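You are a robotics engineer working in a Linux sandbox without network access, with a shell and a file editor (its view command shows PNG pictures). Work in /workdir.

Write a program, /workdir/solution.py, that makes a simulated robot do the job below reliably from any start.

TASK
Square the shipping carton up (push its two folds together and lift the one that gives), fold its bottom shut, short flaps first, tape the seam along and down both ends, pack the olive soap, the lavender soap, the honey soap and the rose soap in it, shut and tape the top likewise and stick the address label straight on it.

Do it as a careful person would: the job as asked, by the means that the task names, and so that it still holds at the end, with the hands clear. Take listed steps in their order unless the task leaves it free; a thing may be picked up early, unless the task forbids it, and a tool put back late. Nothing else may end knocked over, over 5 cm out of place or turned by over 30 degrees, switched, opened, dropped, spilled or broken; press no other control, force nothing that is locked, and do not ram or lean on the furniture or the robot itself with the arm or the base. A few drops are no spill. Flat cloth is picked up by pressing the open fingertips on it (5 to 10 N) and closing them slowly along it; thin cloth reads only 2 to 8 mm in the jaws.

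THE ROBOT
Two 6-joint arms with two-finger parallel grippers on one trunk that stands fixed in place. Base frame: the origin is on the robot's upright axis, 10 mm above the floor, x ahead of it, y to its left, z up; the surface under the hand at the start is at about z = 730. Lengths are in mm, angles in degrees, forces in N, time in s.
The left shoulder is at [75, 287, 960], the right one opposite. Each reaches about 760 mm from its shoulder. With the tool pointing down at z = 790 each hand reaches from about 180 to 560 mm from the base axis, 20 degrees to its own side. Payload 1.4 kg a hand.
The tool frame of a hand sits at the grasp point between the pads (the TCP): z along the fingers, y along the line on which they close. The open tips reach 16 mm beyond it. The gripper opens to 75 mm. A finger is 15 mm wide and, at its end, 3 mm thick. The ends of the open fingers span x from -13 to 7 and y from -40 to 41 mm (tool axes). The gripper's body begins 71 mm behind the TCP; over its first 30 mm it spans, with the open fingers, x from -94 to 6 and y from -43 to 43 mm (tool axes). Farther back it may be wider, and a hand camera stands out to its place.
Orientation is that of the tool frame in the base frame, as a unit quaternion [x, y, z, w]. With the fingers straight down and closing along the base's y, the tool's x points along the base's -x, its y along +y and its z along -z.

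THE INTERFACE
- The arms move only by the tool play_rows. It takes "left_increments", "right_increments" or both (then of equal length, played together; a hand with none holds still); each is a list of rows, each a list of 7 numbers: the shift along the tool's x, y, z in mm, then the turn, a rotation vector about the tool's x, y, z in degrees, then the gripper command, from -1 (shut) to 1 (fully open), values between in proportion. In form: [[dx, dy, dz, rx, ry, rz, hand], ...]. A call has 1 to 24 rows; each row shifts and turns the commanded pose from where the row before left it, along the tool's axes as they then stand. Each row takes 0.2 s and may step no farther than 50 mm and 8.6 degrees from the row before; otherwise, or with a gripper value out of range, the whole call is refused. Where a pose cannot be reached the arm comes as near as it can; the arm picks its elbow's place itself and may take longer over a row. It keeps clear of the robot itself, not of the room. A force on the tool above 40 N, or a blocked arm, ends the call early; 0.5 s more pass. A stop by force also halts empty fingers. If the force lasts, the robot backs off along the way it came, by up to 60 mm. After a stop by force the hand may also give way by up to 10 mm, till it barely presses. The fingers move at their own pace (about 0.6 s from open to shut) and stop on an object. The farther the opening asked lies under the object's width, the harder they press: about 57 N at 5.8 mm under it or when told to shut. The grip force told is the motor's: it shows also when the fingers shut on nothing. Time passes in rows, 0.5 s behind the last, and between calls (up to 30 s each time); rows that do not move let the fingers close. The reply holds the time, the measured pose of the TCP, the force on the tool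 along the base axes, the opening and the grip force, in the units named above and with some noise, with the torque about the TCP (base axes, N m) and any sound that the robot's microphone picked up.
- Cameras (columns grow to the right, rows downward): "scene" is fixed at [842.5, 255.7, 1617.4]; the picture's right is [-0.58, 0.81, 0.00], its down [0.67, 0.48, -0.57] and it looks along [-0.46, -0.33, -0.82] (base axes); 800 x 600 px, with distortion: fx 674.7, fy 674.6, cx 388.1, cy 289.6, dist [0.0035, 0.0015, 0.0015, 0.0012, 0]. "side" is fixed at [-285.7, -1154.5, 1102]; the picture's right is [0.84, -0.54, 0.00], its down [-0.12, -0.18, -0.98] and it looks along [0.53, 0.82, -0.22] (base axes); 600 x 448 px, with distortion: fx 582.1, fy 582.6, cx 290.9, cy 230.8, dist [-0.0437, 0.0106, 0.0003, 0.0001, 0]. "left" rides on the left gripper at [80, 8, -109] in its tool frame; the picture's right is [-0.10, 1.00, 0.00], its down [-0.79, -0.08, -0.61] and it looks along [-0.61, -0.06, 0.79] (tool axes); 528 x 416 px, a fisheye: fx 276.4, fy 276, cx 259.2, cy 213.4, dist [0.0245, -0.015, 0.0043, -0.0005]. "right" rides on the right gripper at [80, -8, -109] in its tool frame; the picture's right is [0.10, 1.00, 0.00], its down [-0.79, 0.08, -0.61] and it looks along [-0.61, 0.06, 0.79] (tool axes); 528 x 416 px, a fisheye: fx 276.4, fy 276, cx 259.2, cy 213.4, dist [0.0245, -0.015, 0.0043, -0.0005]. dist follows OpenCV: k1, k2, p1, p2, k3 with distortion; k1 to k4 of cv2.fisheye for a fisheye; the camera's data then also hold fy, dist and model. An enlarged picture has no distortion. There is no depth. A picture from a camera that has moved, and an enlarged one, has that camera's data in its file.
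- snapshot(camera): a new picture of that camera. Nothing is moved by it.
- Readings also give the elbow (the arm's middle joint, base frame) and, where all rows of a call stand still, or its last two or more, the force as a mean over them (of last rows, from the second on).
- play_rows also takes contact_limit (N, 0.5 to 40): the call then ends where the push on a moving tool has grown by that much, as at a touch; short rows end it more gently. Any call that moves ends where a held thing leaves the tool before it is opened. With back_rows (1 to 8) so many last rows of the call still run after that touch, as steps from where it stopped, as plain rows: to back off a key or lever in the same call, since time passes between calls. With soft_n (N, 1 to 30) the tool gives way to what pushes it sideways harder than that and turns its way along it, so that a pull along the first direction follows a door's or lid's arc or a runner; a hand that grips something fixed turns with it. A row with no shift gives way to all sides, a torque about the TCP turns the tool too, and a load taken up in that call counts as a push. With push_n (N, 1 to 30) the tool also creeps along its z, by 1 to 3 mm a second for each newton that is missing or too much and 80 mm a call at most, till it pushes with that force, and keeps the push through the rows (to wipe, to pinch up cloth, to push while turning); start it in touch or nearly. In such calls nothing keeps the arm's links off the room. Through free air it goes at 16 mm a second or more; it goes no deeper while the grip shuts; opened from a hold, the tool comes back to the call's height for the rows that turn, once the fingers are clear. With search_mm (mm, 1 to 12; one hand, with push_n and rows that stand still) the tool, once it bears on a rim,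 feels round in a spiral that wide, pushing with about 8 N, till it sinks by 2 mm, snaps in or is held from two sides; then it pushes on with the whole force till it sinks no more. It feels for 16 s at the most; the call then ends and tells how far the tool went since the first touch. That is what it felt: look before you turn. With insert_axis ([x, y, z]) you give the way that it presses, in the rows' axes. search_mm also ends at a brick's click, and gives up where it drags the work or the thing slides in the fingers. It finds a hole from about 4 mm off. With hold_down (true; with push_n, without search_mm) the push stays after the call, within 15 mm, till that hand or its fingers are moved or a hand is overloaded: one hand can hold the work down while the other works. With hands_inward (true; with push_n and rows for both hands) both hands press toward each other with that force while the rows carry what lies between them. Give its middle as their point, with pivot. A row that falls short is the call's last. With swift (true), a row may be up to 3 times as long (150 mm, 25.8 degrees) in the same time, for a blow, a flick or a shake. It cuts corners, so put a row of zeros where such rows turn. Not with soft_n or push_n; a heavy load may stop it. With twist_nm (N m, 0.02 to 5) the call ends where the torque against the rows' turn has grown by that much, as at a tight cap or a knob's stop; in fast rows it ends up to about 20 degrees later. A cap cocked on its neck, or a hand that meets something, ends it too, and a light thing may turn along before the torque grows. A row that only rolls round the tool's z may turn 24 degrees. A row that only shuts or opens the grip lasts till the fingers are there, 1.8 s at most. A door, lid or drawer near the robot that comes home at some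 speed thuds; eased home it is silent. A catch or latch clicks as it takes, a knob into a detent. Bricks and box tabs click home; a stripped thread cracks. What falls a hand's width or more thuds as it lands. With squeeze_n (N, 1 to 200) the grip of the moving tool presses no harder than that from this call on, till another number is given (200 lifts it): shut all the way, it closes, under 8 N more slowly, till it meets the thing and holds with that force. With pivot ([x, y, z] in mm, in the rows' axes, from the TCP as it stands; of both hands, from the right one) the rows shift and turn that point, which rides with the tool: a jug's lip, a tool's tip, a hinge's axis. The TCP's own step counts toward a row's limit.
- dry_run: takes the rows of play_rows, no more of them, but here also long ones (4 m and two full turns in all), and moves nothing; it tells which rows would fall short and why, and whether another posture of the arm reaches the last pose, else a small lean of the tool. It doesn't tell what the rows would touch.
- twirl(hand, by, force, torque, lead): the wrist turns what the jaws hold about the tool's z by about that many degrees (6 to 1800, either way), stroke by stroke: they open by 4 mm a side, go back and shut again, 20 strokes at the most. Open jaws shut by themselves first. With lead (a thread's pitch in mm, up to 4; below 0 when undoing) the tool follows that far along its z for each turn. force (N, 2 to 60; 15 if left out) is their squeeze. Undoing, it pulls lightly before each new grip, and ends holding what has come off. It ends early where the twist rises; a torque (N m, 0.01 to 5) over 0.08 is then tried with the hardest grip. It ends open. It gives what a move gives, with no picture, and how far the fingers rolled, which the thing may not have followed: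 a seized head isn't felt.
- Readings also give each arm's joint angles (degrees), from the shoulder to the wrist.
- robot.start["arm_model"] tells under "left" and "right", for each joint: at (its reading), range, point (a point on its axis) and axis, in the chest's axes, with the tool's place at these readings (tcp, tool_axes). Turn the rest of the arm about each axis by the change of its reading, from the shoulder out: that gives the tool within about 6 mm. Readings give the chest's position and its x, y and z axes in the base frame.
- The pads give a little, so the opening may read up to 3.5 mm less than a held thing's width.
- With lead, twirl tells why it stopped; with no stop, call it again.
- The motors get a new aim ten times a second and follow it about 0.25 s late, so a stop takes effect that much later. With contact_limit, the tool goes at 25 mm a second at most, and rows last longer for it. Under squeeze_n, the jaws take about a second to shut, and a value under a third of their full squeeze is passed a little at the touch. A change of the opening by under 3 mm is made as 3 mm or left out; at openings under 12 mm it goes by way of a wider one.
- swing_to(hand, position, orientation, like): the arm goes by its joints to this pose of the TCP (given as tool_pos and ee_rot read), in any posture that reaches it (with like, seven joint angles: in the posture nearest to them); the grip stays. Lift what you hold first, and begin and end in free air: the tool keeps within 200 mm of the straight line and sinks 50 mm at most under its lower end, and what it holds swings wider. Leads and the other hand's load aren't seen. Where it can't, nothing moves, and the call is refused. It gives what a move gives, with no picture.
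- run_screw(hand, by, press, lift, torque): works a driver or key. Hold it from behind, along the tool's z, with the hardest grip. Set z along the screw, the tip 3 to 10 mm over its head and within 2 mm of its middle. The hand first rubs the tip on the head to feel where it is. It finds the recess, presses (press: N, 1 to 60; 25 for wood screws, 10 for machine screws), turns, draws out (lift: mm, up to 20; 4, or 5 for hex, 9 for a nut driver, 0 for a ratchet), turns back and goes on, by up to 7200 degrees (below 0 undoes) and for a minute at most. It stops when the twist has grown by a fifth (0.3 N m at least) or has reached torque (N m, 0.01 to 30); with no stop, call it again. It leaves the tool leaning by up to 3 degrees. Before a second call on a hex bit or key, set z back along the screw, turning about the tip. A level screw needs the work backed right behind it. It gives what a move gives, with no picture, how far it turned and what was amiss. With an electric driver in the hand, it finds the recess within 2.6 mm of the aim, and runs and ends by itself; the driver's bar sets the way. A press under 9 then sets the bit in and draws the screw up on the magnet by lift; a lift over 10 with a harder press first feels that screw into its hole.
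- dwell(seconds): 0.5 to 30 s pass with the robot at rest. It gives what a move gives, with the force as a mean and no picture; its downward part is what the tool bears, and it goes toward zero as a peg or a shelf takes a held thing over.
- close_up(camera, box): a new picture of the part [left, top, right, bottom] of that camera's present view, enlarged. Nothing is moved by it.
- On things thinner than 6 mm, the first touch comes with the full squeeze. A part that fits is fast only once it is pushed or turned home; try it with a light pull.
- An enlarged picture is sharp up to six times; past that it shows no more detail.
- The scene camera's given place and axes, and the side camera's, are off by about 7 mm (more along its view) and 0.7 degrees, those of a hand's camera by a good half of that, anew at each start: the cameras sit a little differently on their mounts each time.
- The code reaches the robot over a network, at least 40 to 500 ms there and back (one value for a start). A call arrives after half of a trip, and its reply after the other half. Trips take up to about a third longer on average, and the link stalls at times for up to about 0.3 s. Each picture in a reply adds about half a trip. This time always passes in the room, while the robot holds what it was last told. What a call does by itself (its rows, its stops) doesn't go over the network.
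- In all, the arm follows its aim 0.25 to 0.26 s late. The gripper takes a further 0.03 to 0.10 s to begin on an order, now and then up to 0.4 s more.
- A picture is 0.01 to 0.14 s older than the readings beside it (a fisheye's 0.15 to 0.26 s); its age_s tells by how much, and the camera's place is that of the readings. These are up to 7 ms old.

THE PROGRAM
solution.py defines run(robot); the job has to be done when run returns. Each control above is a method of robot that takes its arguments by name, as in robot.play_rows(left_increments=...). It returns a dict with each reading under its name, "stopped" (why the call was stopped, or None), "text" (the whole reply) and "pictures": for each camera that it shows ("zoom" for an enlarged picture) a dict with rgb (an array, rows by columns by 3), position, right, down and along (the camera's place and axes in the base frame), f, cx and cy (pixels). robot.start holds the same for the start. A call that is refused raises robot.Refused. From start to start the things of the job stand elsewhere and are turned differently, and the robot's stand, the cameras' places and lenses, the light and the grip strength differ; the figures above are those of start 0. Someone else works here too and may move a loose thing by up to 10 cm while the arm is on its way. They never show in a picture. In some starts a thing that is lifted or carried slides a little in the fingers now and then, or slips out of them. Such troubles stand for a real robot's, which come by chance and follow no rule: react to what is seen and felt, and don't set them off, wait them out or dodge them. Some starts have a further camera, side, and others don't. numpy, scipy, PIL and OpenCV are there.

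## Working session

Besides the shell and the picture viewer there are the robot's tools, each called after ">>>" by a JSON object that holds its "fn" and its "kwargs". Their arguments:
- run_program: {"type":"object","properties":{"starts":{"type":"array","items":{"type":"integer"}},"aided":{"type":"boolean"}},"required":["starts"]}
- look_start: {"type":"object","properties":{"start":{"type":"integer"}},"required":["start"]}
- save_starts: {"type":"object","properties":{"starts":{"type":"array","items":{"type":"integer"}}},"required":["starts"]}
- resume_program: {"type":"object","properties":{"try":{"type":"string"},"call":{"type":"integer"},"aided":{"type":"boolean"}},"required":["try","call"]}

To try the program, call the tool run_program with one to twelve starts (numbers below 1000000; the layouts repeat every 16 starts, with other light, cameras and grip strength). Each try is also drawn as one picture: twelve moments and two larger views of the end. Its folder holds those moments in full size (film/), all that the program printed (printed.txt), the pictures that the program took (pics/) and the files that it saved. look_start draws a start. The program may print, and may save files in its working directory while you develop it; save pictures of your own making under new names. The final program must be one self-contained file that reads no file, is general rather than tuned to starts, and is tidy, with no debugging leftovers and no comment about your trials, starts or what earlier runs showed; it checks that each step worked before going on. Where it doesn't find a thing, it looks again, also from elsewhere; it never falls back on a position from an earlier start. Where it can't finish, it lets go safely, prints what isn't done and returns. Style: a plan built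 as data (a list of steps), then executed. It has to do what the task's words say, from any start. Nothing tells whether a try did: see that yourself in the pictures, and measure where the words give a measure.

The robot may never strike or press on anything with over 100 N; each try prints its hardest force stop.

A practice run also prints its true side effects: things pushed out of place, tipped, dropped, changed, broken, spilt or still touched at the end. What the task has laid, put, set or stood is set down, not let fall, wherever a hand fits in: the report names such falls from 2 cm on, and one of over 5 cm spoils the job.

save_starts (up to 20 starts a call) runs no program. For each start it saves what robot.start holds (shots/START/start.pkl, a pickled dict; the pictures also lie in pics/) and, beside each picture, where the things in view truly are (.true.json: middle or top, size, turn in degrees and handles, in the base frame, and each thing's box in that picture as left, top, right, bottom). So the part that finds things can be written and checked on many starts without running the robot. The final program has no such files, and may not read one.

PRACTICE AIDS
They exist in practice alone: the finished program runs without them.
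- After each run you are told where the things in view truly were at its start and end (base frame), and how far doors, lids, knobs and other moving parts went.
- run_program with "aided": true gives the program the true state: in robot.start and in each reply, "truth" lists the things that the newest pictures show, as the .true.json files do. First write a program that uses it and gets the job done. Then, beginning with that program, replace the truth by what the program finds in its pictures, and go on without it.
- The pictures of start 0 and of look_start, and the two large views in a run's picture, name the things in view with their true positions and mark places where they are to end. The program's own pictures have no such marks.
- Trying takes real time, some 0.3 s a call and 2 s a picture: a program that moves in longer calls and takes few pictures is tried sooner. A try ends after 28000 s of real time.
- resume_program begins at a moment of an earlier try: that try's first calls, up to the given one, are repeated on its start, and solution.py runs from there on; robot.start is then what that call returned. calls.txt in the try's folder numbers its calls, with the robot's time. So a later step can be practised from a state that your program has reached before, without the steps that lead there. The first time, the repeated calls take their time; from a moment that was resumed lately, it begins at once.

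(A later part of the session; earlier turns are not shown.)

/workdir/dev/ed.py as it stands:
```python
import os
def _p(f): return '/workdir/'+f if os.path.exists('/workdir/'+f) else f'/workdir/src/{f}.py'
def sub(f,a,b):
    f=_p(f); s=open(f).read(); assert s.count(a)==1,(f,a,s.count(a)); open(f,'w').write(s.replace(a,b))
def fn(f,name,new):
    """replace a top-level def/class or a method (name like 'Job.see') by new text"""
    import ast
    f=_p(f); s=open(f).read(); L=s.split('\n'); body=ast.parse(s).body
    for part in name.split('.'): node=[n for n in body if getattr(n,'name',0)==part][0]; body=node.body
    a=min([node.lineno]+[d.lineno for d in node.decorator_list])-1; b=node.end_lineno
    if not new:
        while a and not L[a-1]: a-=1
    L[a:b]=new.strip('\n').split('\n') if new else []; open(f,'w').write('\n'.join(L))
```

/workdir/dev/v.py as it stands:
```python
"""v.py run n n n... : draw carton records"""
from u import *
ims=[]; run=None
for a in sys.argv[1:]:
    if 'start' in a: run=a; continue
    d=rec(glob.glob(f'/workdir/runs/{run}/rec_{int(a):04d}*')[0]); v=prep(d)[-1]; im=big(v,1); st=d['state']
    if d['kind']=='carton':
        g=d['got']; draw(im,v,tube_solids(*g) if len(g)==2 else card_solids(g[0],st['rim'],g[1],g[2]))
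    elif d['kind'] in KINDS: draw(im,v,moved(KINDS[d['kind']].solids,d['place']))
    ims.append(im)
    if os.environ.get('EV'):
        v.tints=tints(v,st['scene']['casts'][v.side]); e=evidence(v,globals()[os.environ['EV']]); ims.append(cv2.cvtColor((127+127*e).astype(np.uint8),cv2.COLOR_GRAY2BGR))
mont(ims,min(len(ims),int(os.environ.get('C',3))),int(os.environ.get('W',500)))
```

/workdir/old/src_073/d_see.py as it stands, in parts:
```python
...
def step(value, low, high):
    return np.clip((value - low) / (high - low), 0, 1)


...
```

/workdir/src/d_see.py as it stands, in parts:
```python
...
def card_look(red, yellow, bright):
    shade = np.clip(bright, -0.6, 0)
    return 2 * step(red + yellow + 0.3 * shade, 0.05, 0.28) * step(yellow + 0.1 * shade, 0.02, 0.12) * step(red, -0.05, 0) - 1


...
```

```bash
cd /workdir; grep -h -A3 "\[166\] carton" runs/101_start170/log.txt | cut -c1-150;  grep -h -A3 "\[171\] carton" runs/101_start190/log.txt | cut -c1-150; python3 - <<'E'
import sys; sys.path.insert(0,'dev')
from ed import *
fn('src/d_see.py','card_look','''def card_look(red, yellow, bright):
    shade, glare = np.clip(bright, -0.6, 0), step(bright, 0.2, 0.45)
    red = red + 0.17 * glare  # Strong light clips the red first.
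    warm = step(red + yellow + 0.3 * shade, 0.05, 0.28)
    return 2 * warm * step(yellow + 0.1 * shade, 0.02, 0.12 - 0.04 * glare) * step(red, -0.05, 0) - 1
''')
E
sed -n '/^#16 /,/^#20 /p' runs/104_start199/log.txt | cut -c1-150; sed -n '/^#1 /,/^#3 /p' runs/104_start199/log.txt | cut -c1-150; ls runs/104_start199 | grep scene | tr '\n' ' '; cat src/i_soap.py
```

```text
  [166] carton r 417,-210,-93 d 8,1,2 a 81 true [76.0] q 77/2
[174] pinched |r 378,-188,956 e1,1,1 1d F0,0,0 w2.6
  [182] carton l 354,-211,-93 d 4,6,0 a 0,0,0,0 true -0,0,0,0 sh 74/76 q 75/5
#7 [183] 306s bring the carton before the hands
  [171] carton l 414,-112,-94 d 9,0,-1 a 93 true [85.1] q 89/2
#6 [172] 275s stand the carton bottom up
[179] pinched |r 374,-86,957 e-1,0,-1 1d F-2,-2,0 w2.7
  [187] carton r 383,-99,-94 d -11,3,0 a 0,0,0,0 true -0,1,0,0 sh 82/82 q 79/2
#16 [365] 635s pack soap 1 of 4
  [368] olive l d -1,0,0 q 94/2
  berth 19,16,12 14
  [372] olive l d 0,1,0 q 96/1
  [385] carton l 394,-59,-138 d 2,1,0 a 0,0,0,0 true 1,-1,1,1 sh 90/88 q 78/10
  [388] carton l 392,-61,-137 d 2,0,1 a 0,0,0,0 true 1,-1,1,1 sh 90/88 q 77/9
#17 [389] 670s pack soap 2 of 4
  [392] lavender l d 0,0,0 q 96/1
  berth 19,-16,12 14
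  [396] lavender l d -62,62,0 q 95/1
TROUBLE [396] the lavender has been moved @pack>carry_soap>hover>confirm
  [404] carton r 394,-59,-138 d -3,0,-2 a 0,0,4,0 true 1,-1,1,1 sh 90/88 q 78/2
  [408] lavender l d -1,1,0 q 96/0
  berth 19,-16,12 15
  [412] lavender l d 0,-2,0 q 96/0
TROUBLE [414] the lavender soap is not in the fingers @pack>carry_soap
  [423] carton r 394,-60,-138 d 1,0,0 a 4,0,4,0 true 1,-1,1,1 sh 90/88 q 78/2
  [427] lavender l d -13,28,1 q 94/1
  berth 19,-16,12 15
  [431] lavender l d 0,-1,0 q 97/0
  [444] carton l 391,-60,-137 d 2,-1,1 a 0,0,0,0 true 1,-1,1,1 sh 90/88 q 70/5
#18 [445] 749s pack soap 3 of 4
  [448] honey l d 0,1,0 q 95/1
  berth 19,12,8 16
  [453] honey l d -1,0,1 q 96/1
  [466] carton l 391,-60,-138 d -1,0,0 a 0,0,0,0 true 1,-1,1,1 sh 90/88 q 72/6
#19 [467] 782s pack soap 4 of 4
  [470] rose l d 1,0,-1 q 97/0
  berth 19,-12,8 16
  shift rose l -> 480,270 0
  [473] rose l d -1,1,0 q 98/0
  [486] rose l d 3,0,-1 q 97/0
  [500] carton l 390,-61,-137 d 1,0,1 a 0,0,0,0 true 1,-1,1,1 sh 90/88 q 71/4
#20 [501] 830s bring the carton back before the hands
#1 [59] 81s choose where to work
  site shut 450,-180 -52 d 2
  site turn 455,-190 -86 d 1
  site pack 395,-60 -138 d 3
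  site square 410,-60 -72 d 7
  site stand 416,-89 -84 d 1
#2 [60] 104s move the soaps out of the way
  [63] honey l d 0,-1,0 q 98/0
  shift honey l -> 440,370 -30
  [67] honey l d 2,2,0 q 94/2
#3 [77] 131s look at the flat carton
000_scene_leave.png 001_scene_bent.png 002_scene_nudged.png 003_scene_pinched.png 004_scene_towed.png 005_scene_short.png 006_scene_short.png 007_scene_wedge.png 008_scene_near55.png 009_scene_both.png 010_scene_slide.png 011_scene_slid.png 012_scene_roll.png 013_scene_roll.png 014_scene_roll.png 015_scene_clasp.png 016_scene_clasp.png 017_scene_pinched.png 018_scene_towed.png 019_scene_leave.png 020_scene_fail.png 021_scene_fail.png 022_scene_leave.png 023_scene_leave.png 024_scene_leave.png 025_scene_leave.png 026_scene_towed.png 027_scene_short.png 028_scene_short.png 029_scene_wedge.png 030_scene_near55.png 031_scene_both.png 032_scene_roll.png 033_scene_roll.png 034_scene_roll.png 035_scene_fail.png 036_scene_fail.png 037_scene_fail.png 038_scene_fail.png 039_scene_fail.png 040_scene_fail.png 041_scene_fail.png 042_scene_fail.png 

# ---------------------------------------------------------------- the soaps

SOAPS = tuple(SOAP_HUES)
SOAP_OUTLINE = np.array([(x, y, 16) for x in (-44, 0, 44) for y in (-26.5, 0, 26.5)])
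SOAP_BALLS = np.array([(x, y, 16, 17) for x in (-30, 0, 30) for y in (-12, 12)])
BERTHS = [shift(0, 0, z) @ turn(Z, way) @ shift(54, 0, 0) for z in (8, 41) for way in (0, 180)]  # two piles of two
TINTS_INSIDE = np.array([(-0.06, 0.4), (0.13, -0.3), (0.16, 0.58), (0.29, -0.03), (0.18, 0.25), (0.33, 0.38), (0, 0)])
HALF_TURNS = np.array([HERE, turn(Z, 180)])
CANTS = vec(0, -8, 8, -15, 15)
PITCHES = (0, -15, -30, -45, 15)


def soap_grasp(pitch, along=0, height=25):
    return pose((along, 0, height), rotv(Y * -pitch) @ axes(-Z, -Y))


PACK_GRASP = soap_grasp(19, -13, 28)


def canted(grasp, cants=CANTS):
    return np.array([turn(X, cant, (0, 0, 20)) @ grasp for cant in cants])


def grasp_marks(room, side, soaps, grasp):
    """A grasp from either end and with the jaws level or a little canted, and a mark for each at each of some soaps."""
    grasps = (HALF_TURNS[:, None] @ canted(grasp)).reshape(-1, 4, 4)
    low = (np.reshape(soaps, (-1, 1, 4, 4)) @ grasps).reshape(-1, 4, 4)
    marks = room.ease(side, np.stack([shift(0, 0, 60) @ low, low], 1), 68).reshape(-1, len(grasps))
    return grasps, np.where(marks < 2, -99, marks - np.tile(np.abs(CANTS), 2) / 2)


def topple_soap(job, side, name):
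    """Tip a soap that stands on its side between the fingers onto its face, toward where there is more room."""
    rig, soap = job.rig, job.scene[name]

    def space_at(way):
        outline = apply(soap @ shift(0, 50 * way), SOAP_OUTLINE)
        return min(distance(outline, rig.solids(name)).min(), job.scene.inland(outline).min())

    way = max((1, -1), key=space_at)
    path = [pose(way * y * soap[:3, 1] + z * Z) @ rig[side].goal for y, z in ((0, 30), (19, 30), (66, 44), (66, 80))]
    rig.grip({side: 75})
    rig.move({side: path}, speed=50)
    job.scene.note(name, soap @ shift(0, 45 * way))


def carry_soap(job, side, name, grasp, level_grasp, low, above):
    rig, hand = job.rig, job.rig[side]
    job.free(OTHER[side], [job.scene[name] @ grasp, low, shift(0, 0, above) @ low])
    job.hover(side, name, grasp, 68)
    rig.move({side: job.scene[name] @ grasp}, speed=80)
    rig.grip({side: 0}, squeeze=35)
    if 27 < hand.width < 44:
        topple_soap(job, side, name)
        raise Trouble(f"the {name} soap stood on its side")
    check(48 < hand.width < 62, f"the {name} soap is not in the fingers")
    job.scene.forget(name)
    job.handled = name
    hand.take(name, inv(level_grasp), 1.6, (0, 0, 16), SOAP_BALLS)
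    rig.move({side: shift(0, 0, 50) @ hand.goal}, speed=100)
    leave_soap(job, side, low, above)


def leave_soap(job, side, low, above):
    rig, hand = job.rig, job.rig[side]
    rig.travel(side, shift(0, 0, above) @ low)
    check(hand.width > 45, f"the {hand.holds} soap has slipped from the fingers")
    rig.move({side: shift(0, 0, 20) @ low}, speed=110)
    rig.move({side: low}, speed=40)
    DEV(job, 'leave', (), low[:3, 3], 400)
    hand.release()
    rig.grip({side: 62})
    rig.move({side: shift(0, 0, above) @ low}, speed=120)


def put_soap_back(job, side):
    rig, name = job.rig, job.rig[side].holds
    grasps, marks = grasp_marks(Room(rig.table, rig.solids(name)), side, job.scene[name], inv(rig[side].held))
    leave_soap(job, side, shift(0, 0, 1.5) @ job.scene[name] @ grasps[marks.argmax()], 50)
    job.scene.note(name, job.scene[name])


def free_spots(job, name, zones=(), slack=0):
    """Places within the left hand's reach where a soap has room, outside some zones; the nearest come first."""
    rig = job.rig
    middles = grid(np.arange(200, 700, 20), np.arange(-450, 560, 20), rig.table).reshape(-1, 3)
    spots = np.array([pose(p, R) for R in (rotv(Z * yaw) for yaw in range(-90, 90, 20)) for p in middles])
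    spots = spots[from_base("left", spots) < 620]
    outlines = carried(spots, SOAP_OUTLINE)
    spots = spots[(distance(outlines, rig.solids(name)).min(1) > max(25 - slack, 14))
                  & (distance(outlines, zones).min(1) > 12 - 1.3 * slack) & (job.scene.inland(outlines).min(1) > max(25 - slack, 14))]
    return spots[np.argsort(np.linalg.norm((spots - job.scene[name])[:, :2, 3], axis=1))[:900]]


def within_reach(job, side, name):
    room = Room(job.rig.table, job.rig.solids(name))
    return any(grasp_marks(room, side, job.scene[name], soap_grasp(pitch))[1].max() > -50 for pitch in PITCHES)


def shift_way(job, name, spots, worth):
    """The hand, its pitch and grasps, and the best of some places that it can bring a soap to; None if there is none."""
    rig, most, best = job.rig, -np.inf, None
    room = Room(rig.table, rig.solids(name))
    for side, pitch in product(SIDES, PITCHES):
        grasps, first = grasp_marks(room, side, job.scene[name], soap_grasp(pitch))
        order = np.argsort(-worth)
        order = order[inverse(side, spots[order, None] @ grasps[::len(CANTS)])[1].max(1) > 8][:80]
        if first.max() < -50 or not len(order):
            continue
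        marks = grasp_marks(room, side, spots[order], soap_grasp(pitch))[1]
        marks = np.where(marks < -50, -np.inf, marks + first.max() + worth[order, None] - abs(pitch) / 15)
        if marks.max() > most:
            k, way = np.unravel_index(marks.argmax(), marks.shape)
            most, best = marks.max(), (side, pitch, grasps[first.argmax()], grasps[way], spots[order[k]])
    return best


def shift_soap(job, name, side, pitch, take, put, spot):
    log('  shift', name, side[0], '->', I(spot[:2, 3]), pitch)
    carry_soap(job, side, name, take, soap_grasp(pitch), shift(0, 0, 1.5) @ spot @ put, 50)
    job.scene.note(name, spot)
    job.handled = None


def left_marks(job, name, spots, grasp):
    return grasp_marks(Room(job.rig.table, job.rig.solids(name)), "left", spots, grasp)[1].max(1, initial=-99)


def fetch_soap(job, name, grasp):
    """Lay a soap where the left hand can take it with some grasp."""
    spots = free_spots(job, name)
    marks = left_marks(job, name, spots, grasp)
    way = shift_way(job, name, spots[marks > 8], (marks - np.linspace(0, 5, len(spots)))[marks > 8])
    if not way:
        job.rake(name, [(0, 0, 16)])
        raise Trouble(f"the {name} soap was out of reach")
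    shift_soap(job, name, *way)


PACKINGS = np.array(list(product((19, 14, 24), range(-20, 21, 4), range(-12, 13, 4))))  # pitch, cant, off the middle
PACK_POSES = np.array([[shift(0, y, 1.5 + 22 * abs(sn(cant))) @ berth @ canted(soap_grasp(pitch, -13, 28), [cant])[0]
                        for pitch, cant, y in PACKINGS] for berth in BERTHS])


def berth_pose(rig, box, k, least=-8):
    """The grasp with which a soap is set down in the carton, and the tool's pose then."""
    low = box @ PACK_POSES[k]
    sides = wall_solids(box, RIM_UPRIGHT) + carton_solids(box, RIM_UPRIGHT, (-4, -4, -4, -4))[1:]
    marks = Room(rig.table, rig.solids("carton", *SOAPS) + sides).ease("left", np.stack([shift(0, 0, 130) @ low, low], 1), 62)
    best = (marks - np.abs(PACKINGS - (19, 0, 0)) @ (0.1, 0.5, 0.33)).argmax()
    if least < 0: log('  berth', I(PACKINGS[best]), round(marks[best]))
    check(marks[best] > least, "no hand has a clear way to the carton's floor")
    return soap_grasp(PACKINGS[best, 0], -13, 28), low[best]


def colour_inside(job, name, view):
    """The area between the carton's walls that is more like one soap in colour than like the others or the card."""
    points = apply(job.box, grid(range(-100, 101, 4), range(-64, 65, 4), 60))
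    seen = np.stack([view.sample(points, tint) * view.sample(points, view.clear) for tint in view.tints[:2]], -1)
    return 16 * (np.linalg.norm(seen[..., None, :] - TINTS_INSIDE, axis=-1).argmin(-1) == SOAPS.index(name)).sum()


def note_packed(job):
    """The soap that was last in the hand counts as packed if it shows in the carton, or else nowhere on the table."""
    name = job.handled
    if name and (colour_inside(job, name, job.see_carton(["left"])[-1]) > 1800 or not job.seek(name)):
        job.scene.forget(name)
        job.packed.append(name)
    job.handled = None


def pack(job, count):
    """Pack the next soap: the first on the list, unless that one could not be taken."""
    rig, scene = job.rig, job.scene
    note_packed(job)
    if len(job.packed) >= count:
        return
    left = [name for name in SOAPS if name not in job.packed]
    name = left[max(0, job.attempt - 4) % len(left)]
    job.see(name)
    room = Room(rig.table, rig.solids(name))
    grasp, low = berth_pose(rig, job.box, len(job.packed))
    if grasp_marks(room, "left", scene[name], grasp)[1].max() < 3:
        fetch_soap(job, name, grasp)
    grasps, marks = grasp_marks(room, "left", scene[name], grasp)
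    check(marks.max() > -50, f"no hand can take the {name} soap")
    carry_soap(job, "left", name, grasps[marks.argmax()], grasp, low, rig.table + 220 - low[2, 3])
    note_packed(job)
    check(name in job.packed, f"the {name} soap is not in the carton")
```

```bash
cd /workdir/dev; C=4 W=400 python3 v.py 104_start199 63 368 412 427 448 470 473 486 104_start197 708 711 725; grep -n "^41[0-9] \|^71[0-9] " ../runs/104_start197/calls.txt | sed -n 11,16p
```

```text
710:710 1193.5 s dwell
711:711 1193.6 s snapshot
712:712 1195.1 s play_rows
713:713 1198.3 s play_rows
714:714 1198.4 s close_up
715:715 1199.3 s play_rows
```

View /workdir/dev/m.png

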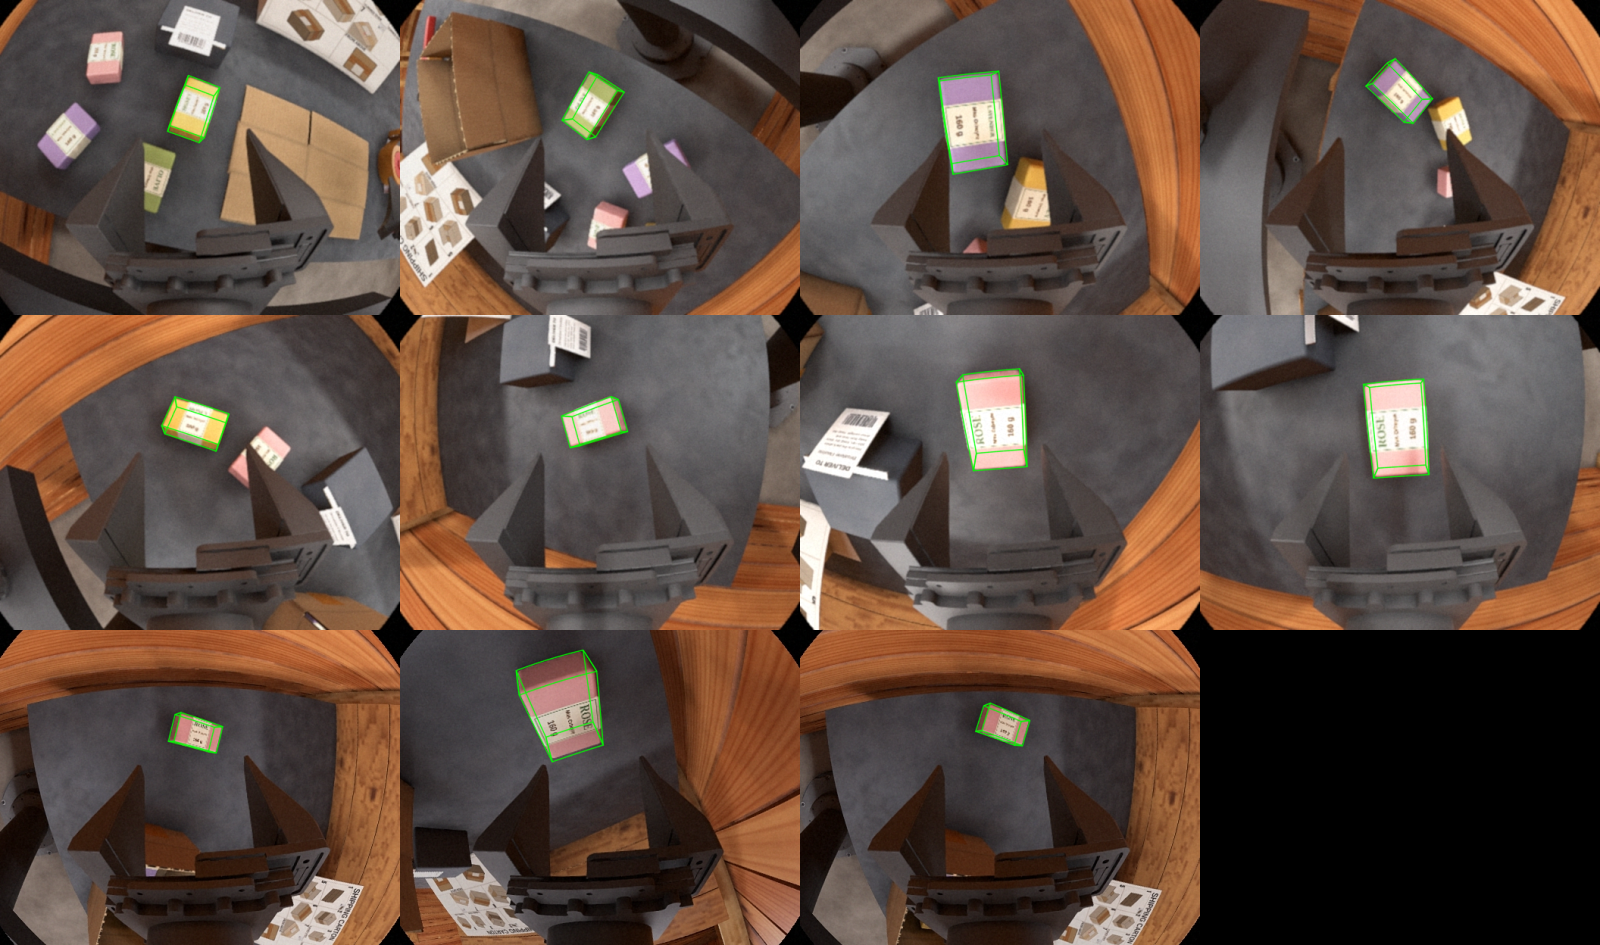

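```bash
cd /workdir; wc -l src/*.py; ls runs | tail -15
```

```text
   222 src/a_kin.py
   211 src/ab_room.py
   266 src/b_rig.py
   210 src/c_cal.py
   259 src/d_see.py
   130 src/dd_things.py
   106 src/de_carton.py
   185 src/e_job.py
   226 src/eb_square.py
   218 src/f_flaps.py
   259 src/g_gun.py
   128 src/g_tape.py
   138 src/h_turn.py
   191 src/i_soap.py
   208 src/j_label.py
   205 src/k_site.py
    85 src/z_plan.py
  3247 total
101_start191
102_start180
103_start172
104_start192
104_start193
104_start194
104_start195
104_start196
104_start197
104_start198
104_start199
104_start200
104_start201
104_start202
104_start204
```

```bash
cd /workdir; cat src/i_soap.py
```

```text
# ---------------------------------------------------------------- the soaps

SOAPS = tuple(SOAP_HUES)
SOAP_OUTLINE = np.array([(x, y, 16) for x in (-44, 0, 44) for y in (-26.5, 0, 26.5)])
SOAP_BALLS = np.array([(x, y, 16, 17) for x in (-30, 0, 30) for y in (-12, 12)])
BERTHS = [shift(0, 0, z) @ turn(Z, way) @ shift(54, 0, 0) for z in (8, 41) for way in (0, 180)]  # two piles of two
TINTS_INSIDE = np.array([(-0.06, 0.4), (0.13, -0.3), (0.16, 0.58), (0.29, -0.03), (0.18, 0.25), (0.33, 0.38), (0, 0)])
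HALF_TURNS = np.array([HERE, turn(Z, 180)])
CANTS = vec(0, -8, 8, -15, 15)
PITCHES = (0, -15, -30, -45, 15)


def soap_grasp(pitch, along=0, height=25):
    return pose((along, 0, height), rotv(Y * -pitch) @ axes(-Z, -Y))


PACK_GRASP = soap_grasp(19, -13, 28)


def canted(grasp, cants=CANTS):
    return np.array([turn(X, cant, (0, 0, 20)) @ grasp for cant in cants])


def grasp_marks(room, side, soaps, grasp):
    """A grasp from either end and with the jaws level or a little canted, and a mark for each at each of some soaps."""
    grasps = (HALF_TURNS[:, None] @ canted(grasp)).reshape(-1, 4, 4)
    low = (np.reshape(soaps, (-1, 1, 4, 4)) @ grasps).reshape(-1, 4, 4)
    marks = room.ease(side, np.stack([shift(0, 0, 60) @ low, low], 1), 68).reshape(-1, len(grasps))
    return grasps, np.where(marks < 2, -99, marks - np.tile(np.abs(CANTS), 2) / 2)


def topple_soap(job, side, name):
    """Tip a soap that stands on its side between the fingers onto its face, toward where there is more room."""
    rig, soap = job.rig, job.scene[name]

    def space_at(way):
        outline = apply(soap @ shift(0, 50 * way), SOAP_OUTLINE)
        return min(distance(outline, rig.solids(name)).min(), job.scene.inland(outline).min())

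    way = max((1, -1), key=space_at)
    path = [pose(way * y * soap[:3, 1] + z * Z) @ rig[side].goal for y, z in ((0, 30), (19, 30), (66, 44), (66, 80))]
    rig.grip({side: 75})
    rig.move({side: path}, speed=50)
    job.scene.note(name, soap @ shift(0, 45 * way))


def carry_soap(job, side, name, grasp, level_grasp, low, above):
    rig, hand = job.rig, job.rig[side]
    job.free(OTHER[side], [job.scene[name] @ grasp, low, shift(0, 0, above) @ low])
    job.hover(side, name, grasp, 68)
    rig.move({side: job.scene[name] @ grasp}, speed=80)
    rig.grip({side: 0}, squeeze=35)
    if 27 < hand.width < 44:
        topple_soap(job, side, name)
        raise Trouble(f"the {name} soap stood on its side")
    check(48 < hand.width < 62, f"the {name} soap is not in the fingers")
    job.scene.forget(name)
    job.handled = name
    hand.take(name, inv(level_grasp), 1.6, (0, 0, 16), SOAP_BALLS)
    rig.move({side: shift(0, 0, 50) @ hand.goal}, speed=100)
    leave_soap(job, side, low, above)


def leave_soap(job, side, low, above):
    rig, hand = job.rig, job.rig[side]
    rig.travel(side, shift(0, 0, above) @ low)
    check(hand.width > 45, f"the {hand.holds} soap has slipped from the fingers")
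    rig.move({side: shift(0, 0, 20) @ low}, speed=110)
    rig.move({side: low}, speed=40)
    DEV(job, 'leave', (), low[:3, 3], 400)
    hand.release()
    rig.grip({side: 62})
    rig.move({side: shift(0, 0, above) @ low}, speed=120)


def put_soap_back(job, side):
    rig, name = job.rig, job.rig[side].holds
    grasps, marks = grasp_marks(Room(rig.table, rig.solids(name)), side, job.scene[name], inv(rig[side].held))
    leave_soap(job, side, shift(0, 0, 1.5) @ job.scene[name] @ grasps[marks.argmax()], 50)
    job.scene.note(name, job.scene[name])


def free_spots(job, name, zones=(), slack=0):
    """Places within the left hand's reach where a soap has room, outside some zones; the nearest come first."""
    rig = job.rig
    middles = grid(np.arange(200, 700, 20), np.arange(-450, 560, 20), rig.table).reshape(-1, 3)
    spots = np.array([pose(p, R) for R in (rotv(Z * yaw) for yaw in range(-90, 90, 20)) for p in middles])
    spots = spots[from_base("left", spots) < 620]
    outlines = carried(spots, SOAP_OUTLINE)
    spots = spots[(distance(outlines, rig.solids(name)).min(1) > max(25 - slack, 14))
                  & (distance(outlines, zones).min(1) > 12 - 1.3 * slack) & (job.scene.inland(outlines).min(1) > max(25 - slack, 14))]
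    return spots[np.argsort(np.linalg.norm((spots - job.scene[name])[:, :2, 3], axis=1))[:900]]


def within_reach(job, side, name):
    room = Room(job.rig.table, job.rig.solids(name))
    return any(grasp_marks(room, side, job.scene[name], soap_grasp(pitch))[1].max() > -50 for pitch in PITCHES)


def shift_way(job, name, spots, worth):
    """The hand, its pitch and grasps, and the best of some places that it can bring a soap to; None if there is none."""
    rig, most, best = job.rig, -np.inf, None
    room = Room(rig.table, rig.solids(name))
    for side, pitch in product(SIDES, PITCHES):
        grasps, first = grasp_marks(room, side, job.scene[name], soap_grasp(pitch))
        order = np.argsort(-worth)
        order = order[inverse(side, spots[order, None] @ grasps[::len(CANTS)])[1].max(1) > 8][:80]
        if first.max() < -50 or not len(order):
            continue
        marks = grasp_marks(room, side, spots[order], soap_grasp(pitch))[1]
        marks = np.where(marks < -50, -np.inf, marks + first.max() + worth[order, None] - abs(pitch) / 15)
        if marks.max() > most:
            k, way = np.unravel_index(marks.argmax(), marks.shape)
            most, best = marks.max(), (side, pitch, grasps[first.argmax()], grasps[way], spots[order[k]])
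    return best


def shift_soap(job, name, side, pitch, take, put, spot):
    log('  shift', name, side[0], '->', I(spot[:2, 3]), pitch)
    carry_soap(job, side, name, take, soap_grasp(pitch), shift(0, 0, 1.5) @ spot @ put, 50)
    job.scene.note(name, spot)
    job.handled = None


def left_marks(job, name, spots, grasp):
    return grasp_marks(Room(job.rig.table, job.rig.solids(name)), "left", spots, grasp)[1].max(1, initial=-99)


def fetch_soap(job, name, grasp):
    """Lay a soap where the left hand can take it with some grasp."""
    spots = free_spots(job, name)
    marks = left_marks(job, name, spots, grasp)
    way = shift_way(job, name, spots[marks > 8], (marks - np.linspace(0, 5, len(spots)))[marks > 8])
    if not way:
        job.rake(name, [(0, 0, 16)])
        raise Trouble(f"the {name} soap was out of reach")
    shift_soap(job, name, *way)


PACKINGS = np.array(list(product((19, 14, 24), range(-20, 21, 4), range(-12, 13, 4))))  # pitch, cant, off the middle
PACK_POSES = np.array([[shift(0, y, 1.5 + 22 * abs(sn(cant))) @ berth @ canted(soap_grasp(pitch, -13, 28), [cant])[0]
                        for pitch, cant, y in PACKINGS] for berth in BERTHS])


def berth_pose(rig, box, k, least=-8):
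    """The grasp with which a soap is set down in the carton, and the tool's pose then."""
    low = box @ PACK_POSES[k]
    sides = wall_solids(box, RIM_UPRIGHT) + carton_solids(box, RIM_UPRIGHT, (-4, -4, -4, -4))[1:]
    marks = Room(rig.table, rig.solids("carton", *SOAPS) + sides).ease("left", np.stack([shift(0, 0, 130) @ low, low], 1), 62)
    best = (marks - np.abs(PACKINGS - (19, 0, 0)) @ (0.1, 0.5, 0.33)).argmax()
    if least < 0: log('  berth', I(PACKINGS[best]), round(marks[best]))
    check(marks[best] > least, "no hand has a clear way to the carton's floor")
    return soap_grasp(PACKINGS[best, 0], -13, 28), low[best]


def colour_inside(job, name, view):
    """The area between the carton's walls that is more like one soap in colour than like the others or the card."""
    points = apply(job.box, grid(range(-100, 101, 4), range(-64, 65, 4), 60))
    seen = np.stack([view.sample(points, tint) * view.sample(points, view.clear) for tint in view.tints[:2]], -1)
    return 16 * (np.linalg.norm(seen[..., None, :] - TINTS_INSIDE, axis=-1).argmin(-1) == SOAPS.index(name)).sum()


def note_packed(job):
    """The soap that was last in the hand counts as packed if it shows in the carton, or else nowhere on the table."""
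    name = job.handled
    if name and (colour_inside(job, name, job.see_carton(["left"])[-1]) > 1800 or not job.seek(name)):
        job.scene.forget(name)
        job.packed.append(name)
    job.handled = None


def pack(job, count):
    """Pack the next soap: the first on the list, unless that one could not be taken."""
    rig, scene = job.rig, job.scene
    note_packed(job)
    if len(job.packed) >= count:
        return
    left = [name for name in SOAPS if name not in job.packed]
    name = left[max(0, job.attempt - 4) % len(left)]
    job.see(name)
    room = Room(rig.table, rig.solids(name))
    grasp, low = berth_pose(rig, job.box, len(job.packed))
    if grasp_marks(room, "left", scene[name], grasp)[1].max() < 3:
        fetch_soap(job, name, grasp)
    grasps, marks = grasp_marks(room, "left", scene[name], grasp)
    check(marks.max() > -50, f"no hand can take the {name} soap")
    carry_soap(job, "left", name, grasps[marks.argmax()], grasp, low, rig.table + 220 - low[2, 3])
    note_packed(job)
    check(name in job.packed, f"the {name} soap is not in the carton")
```

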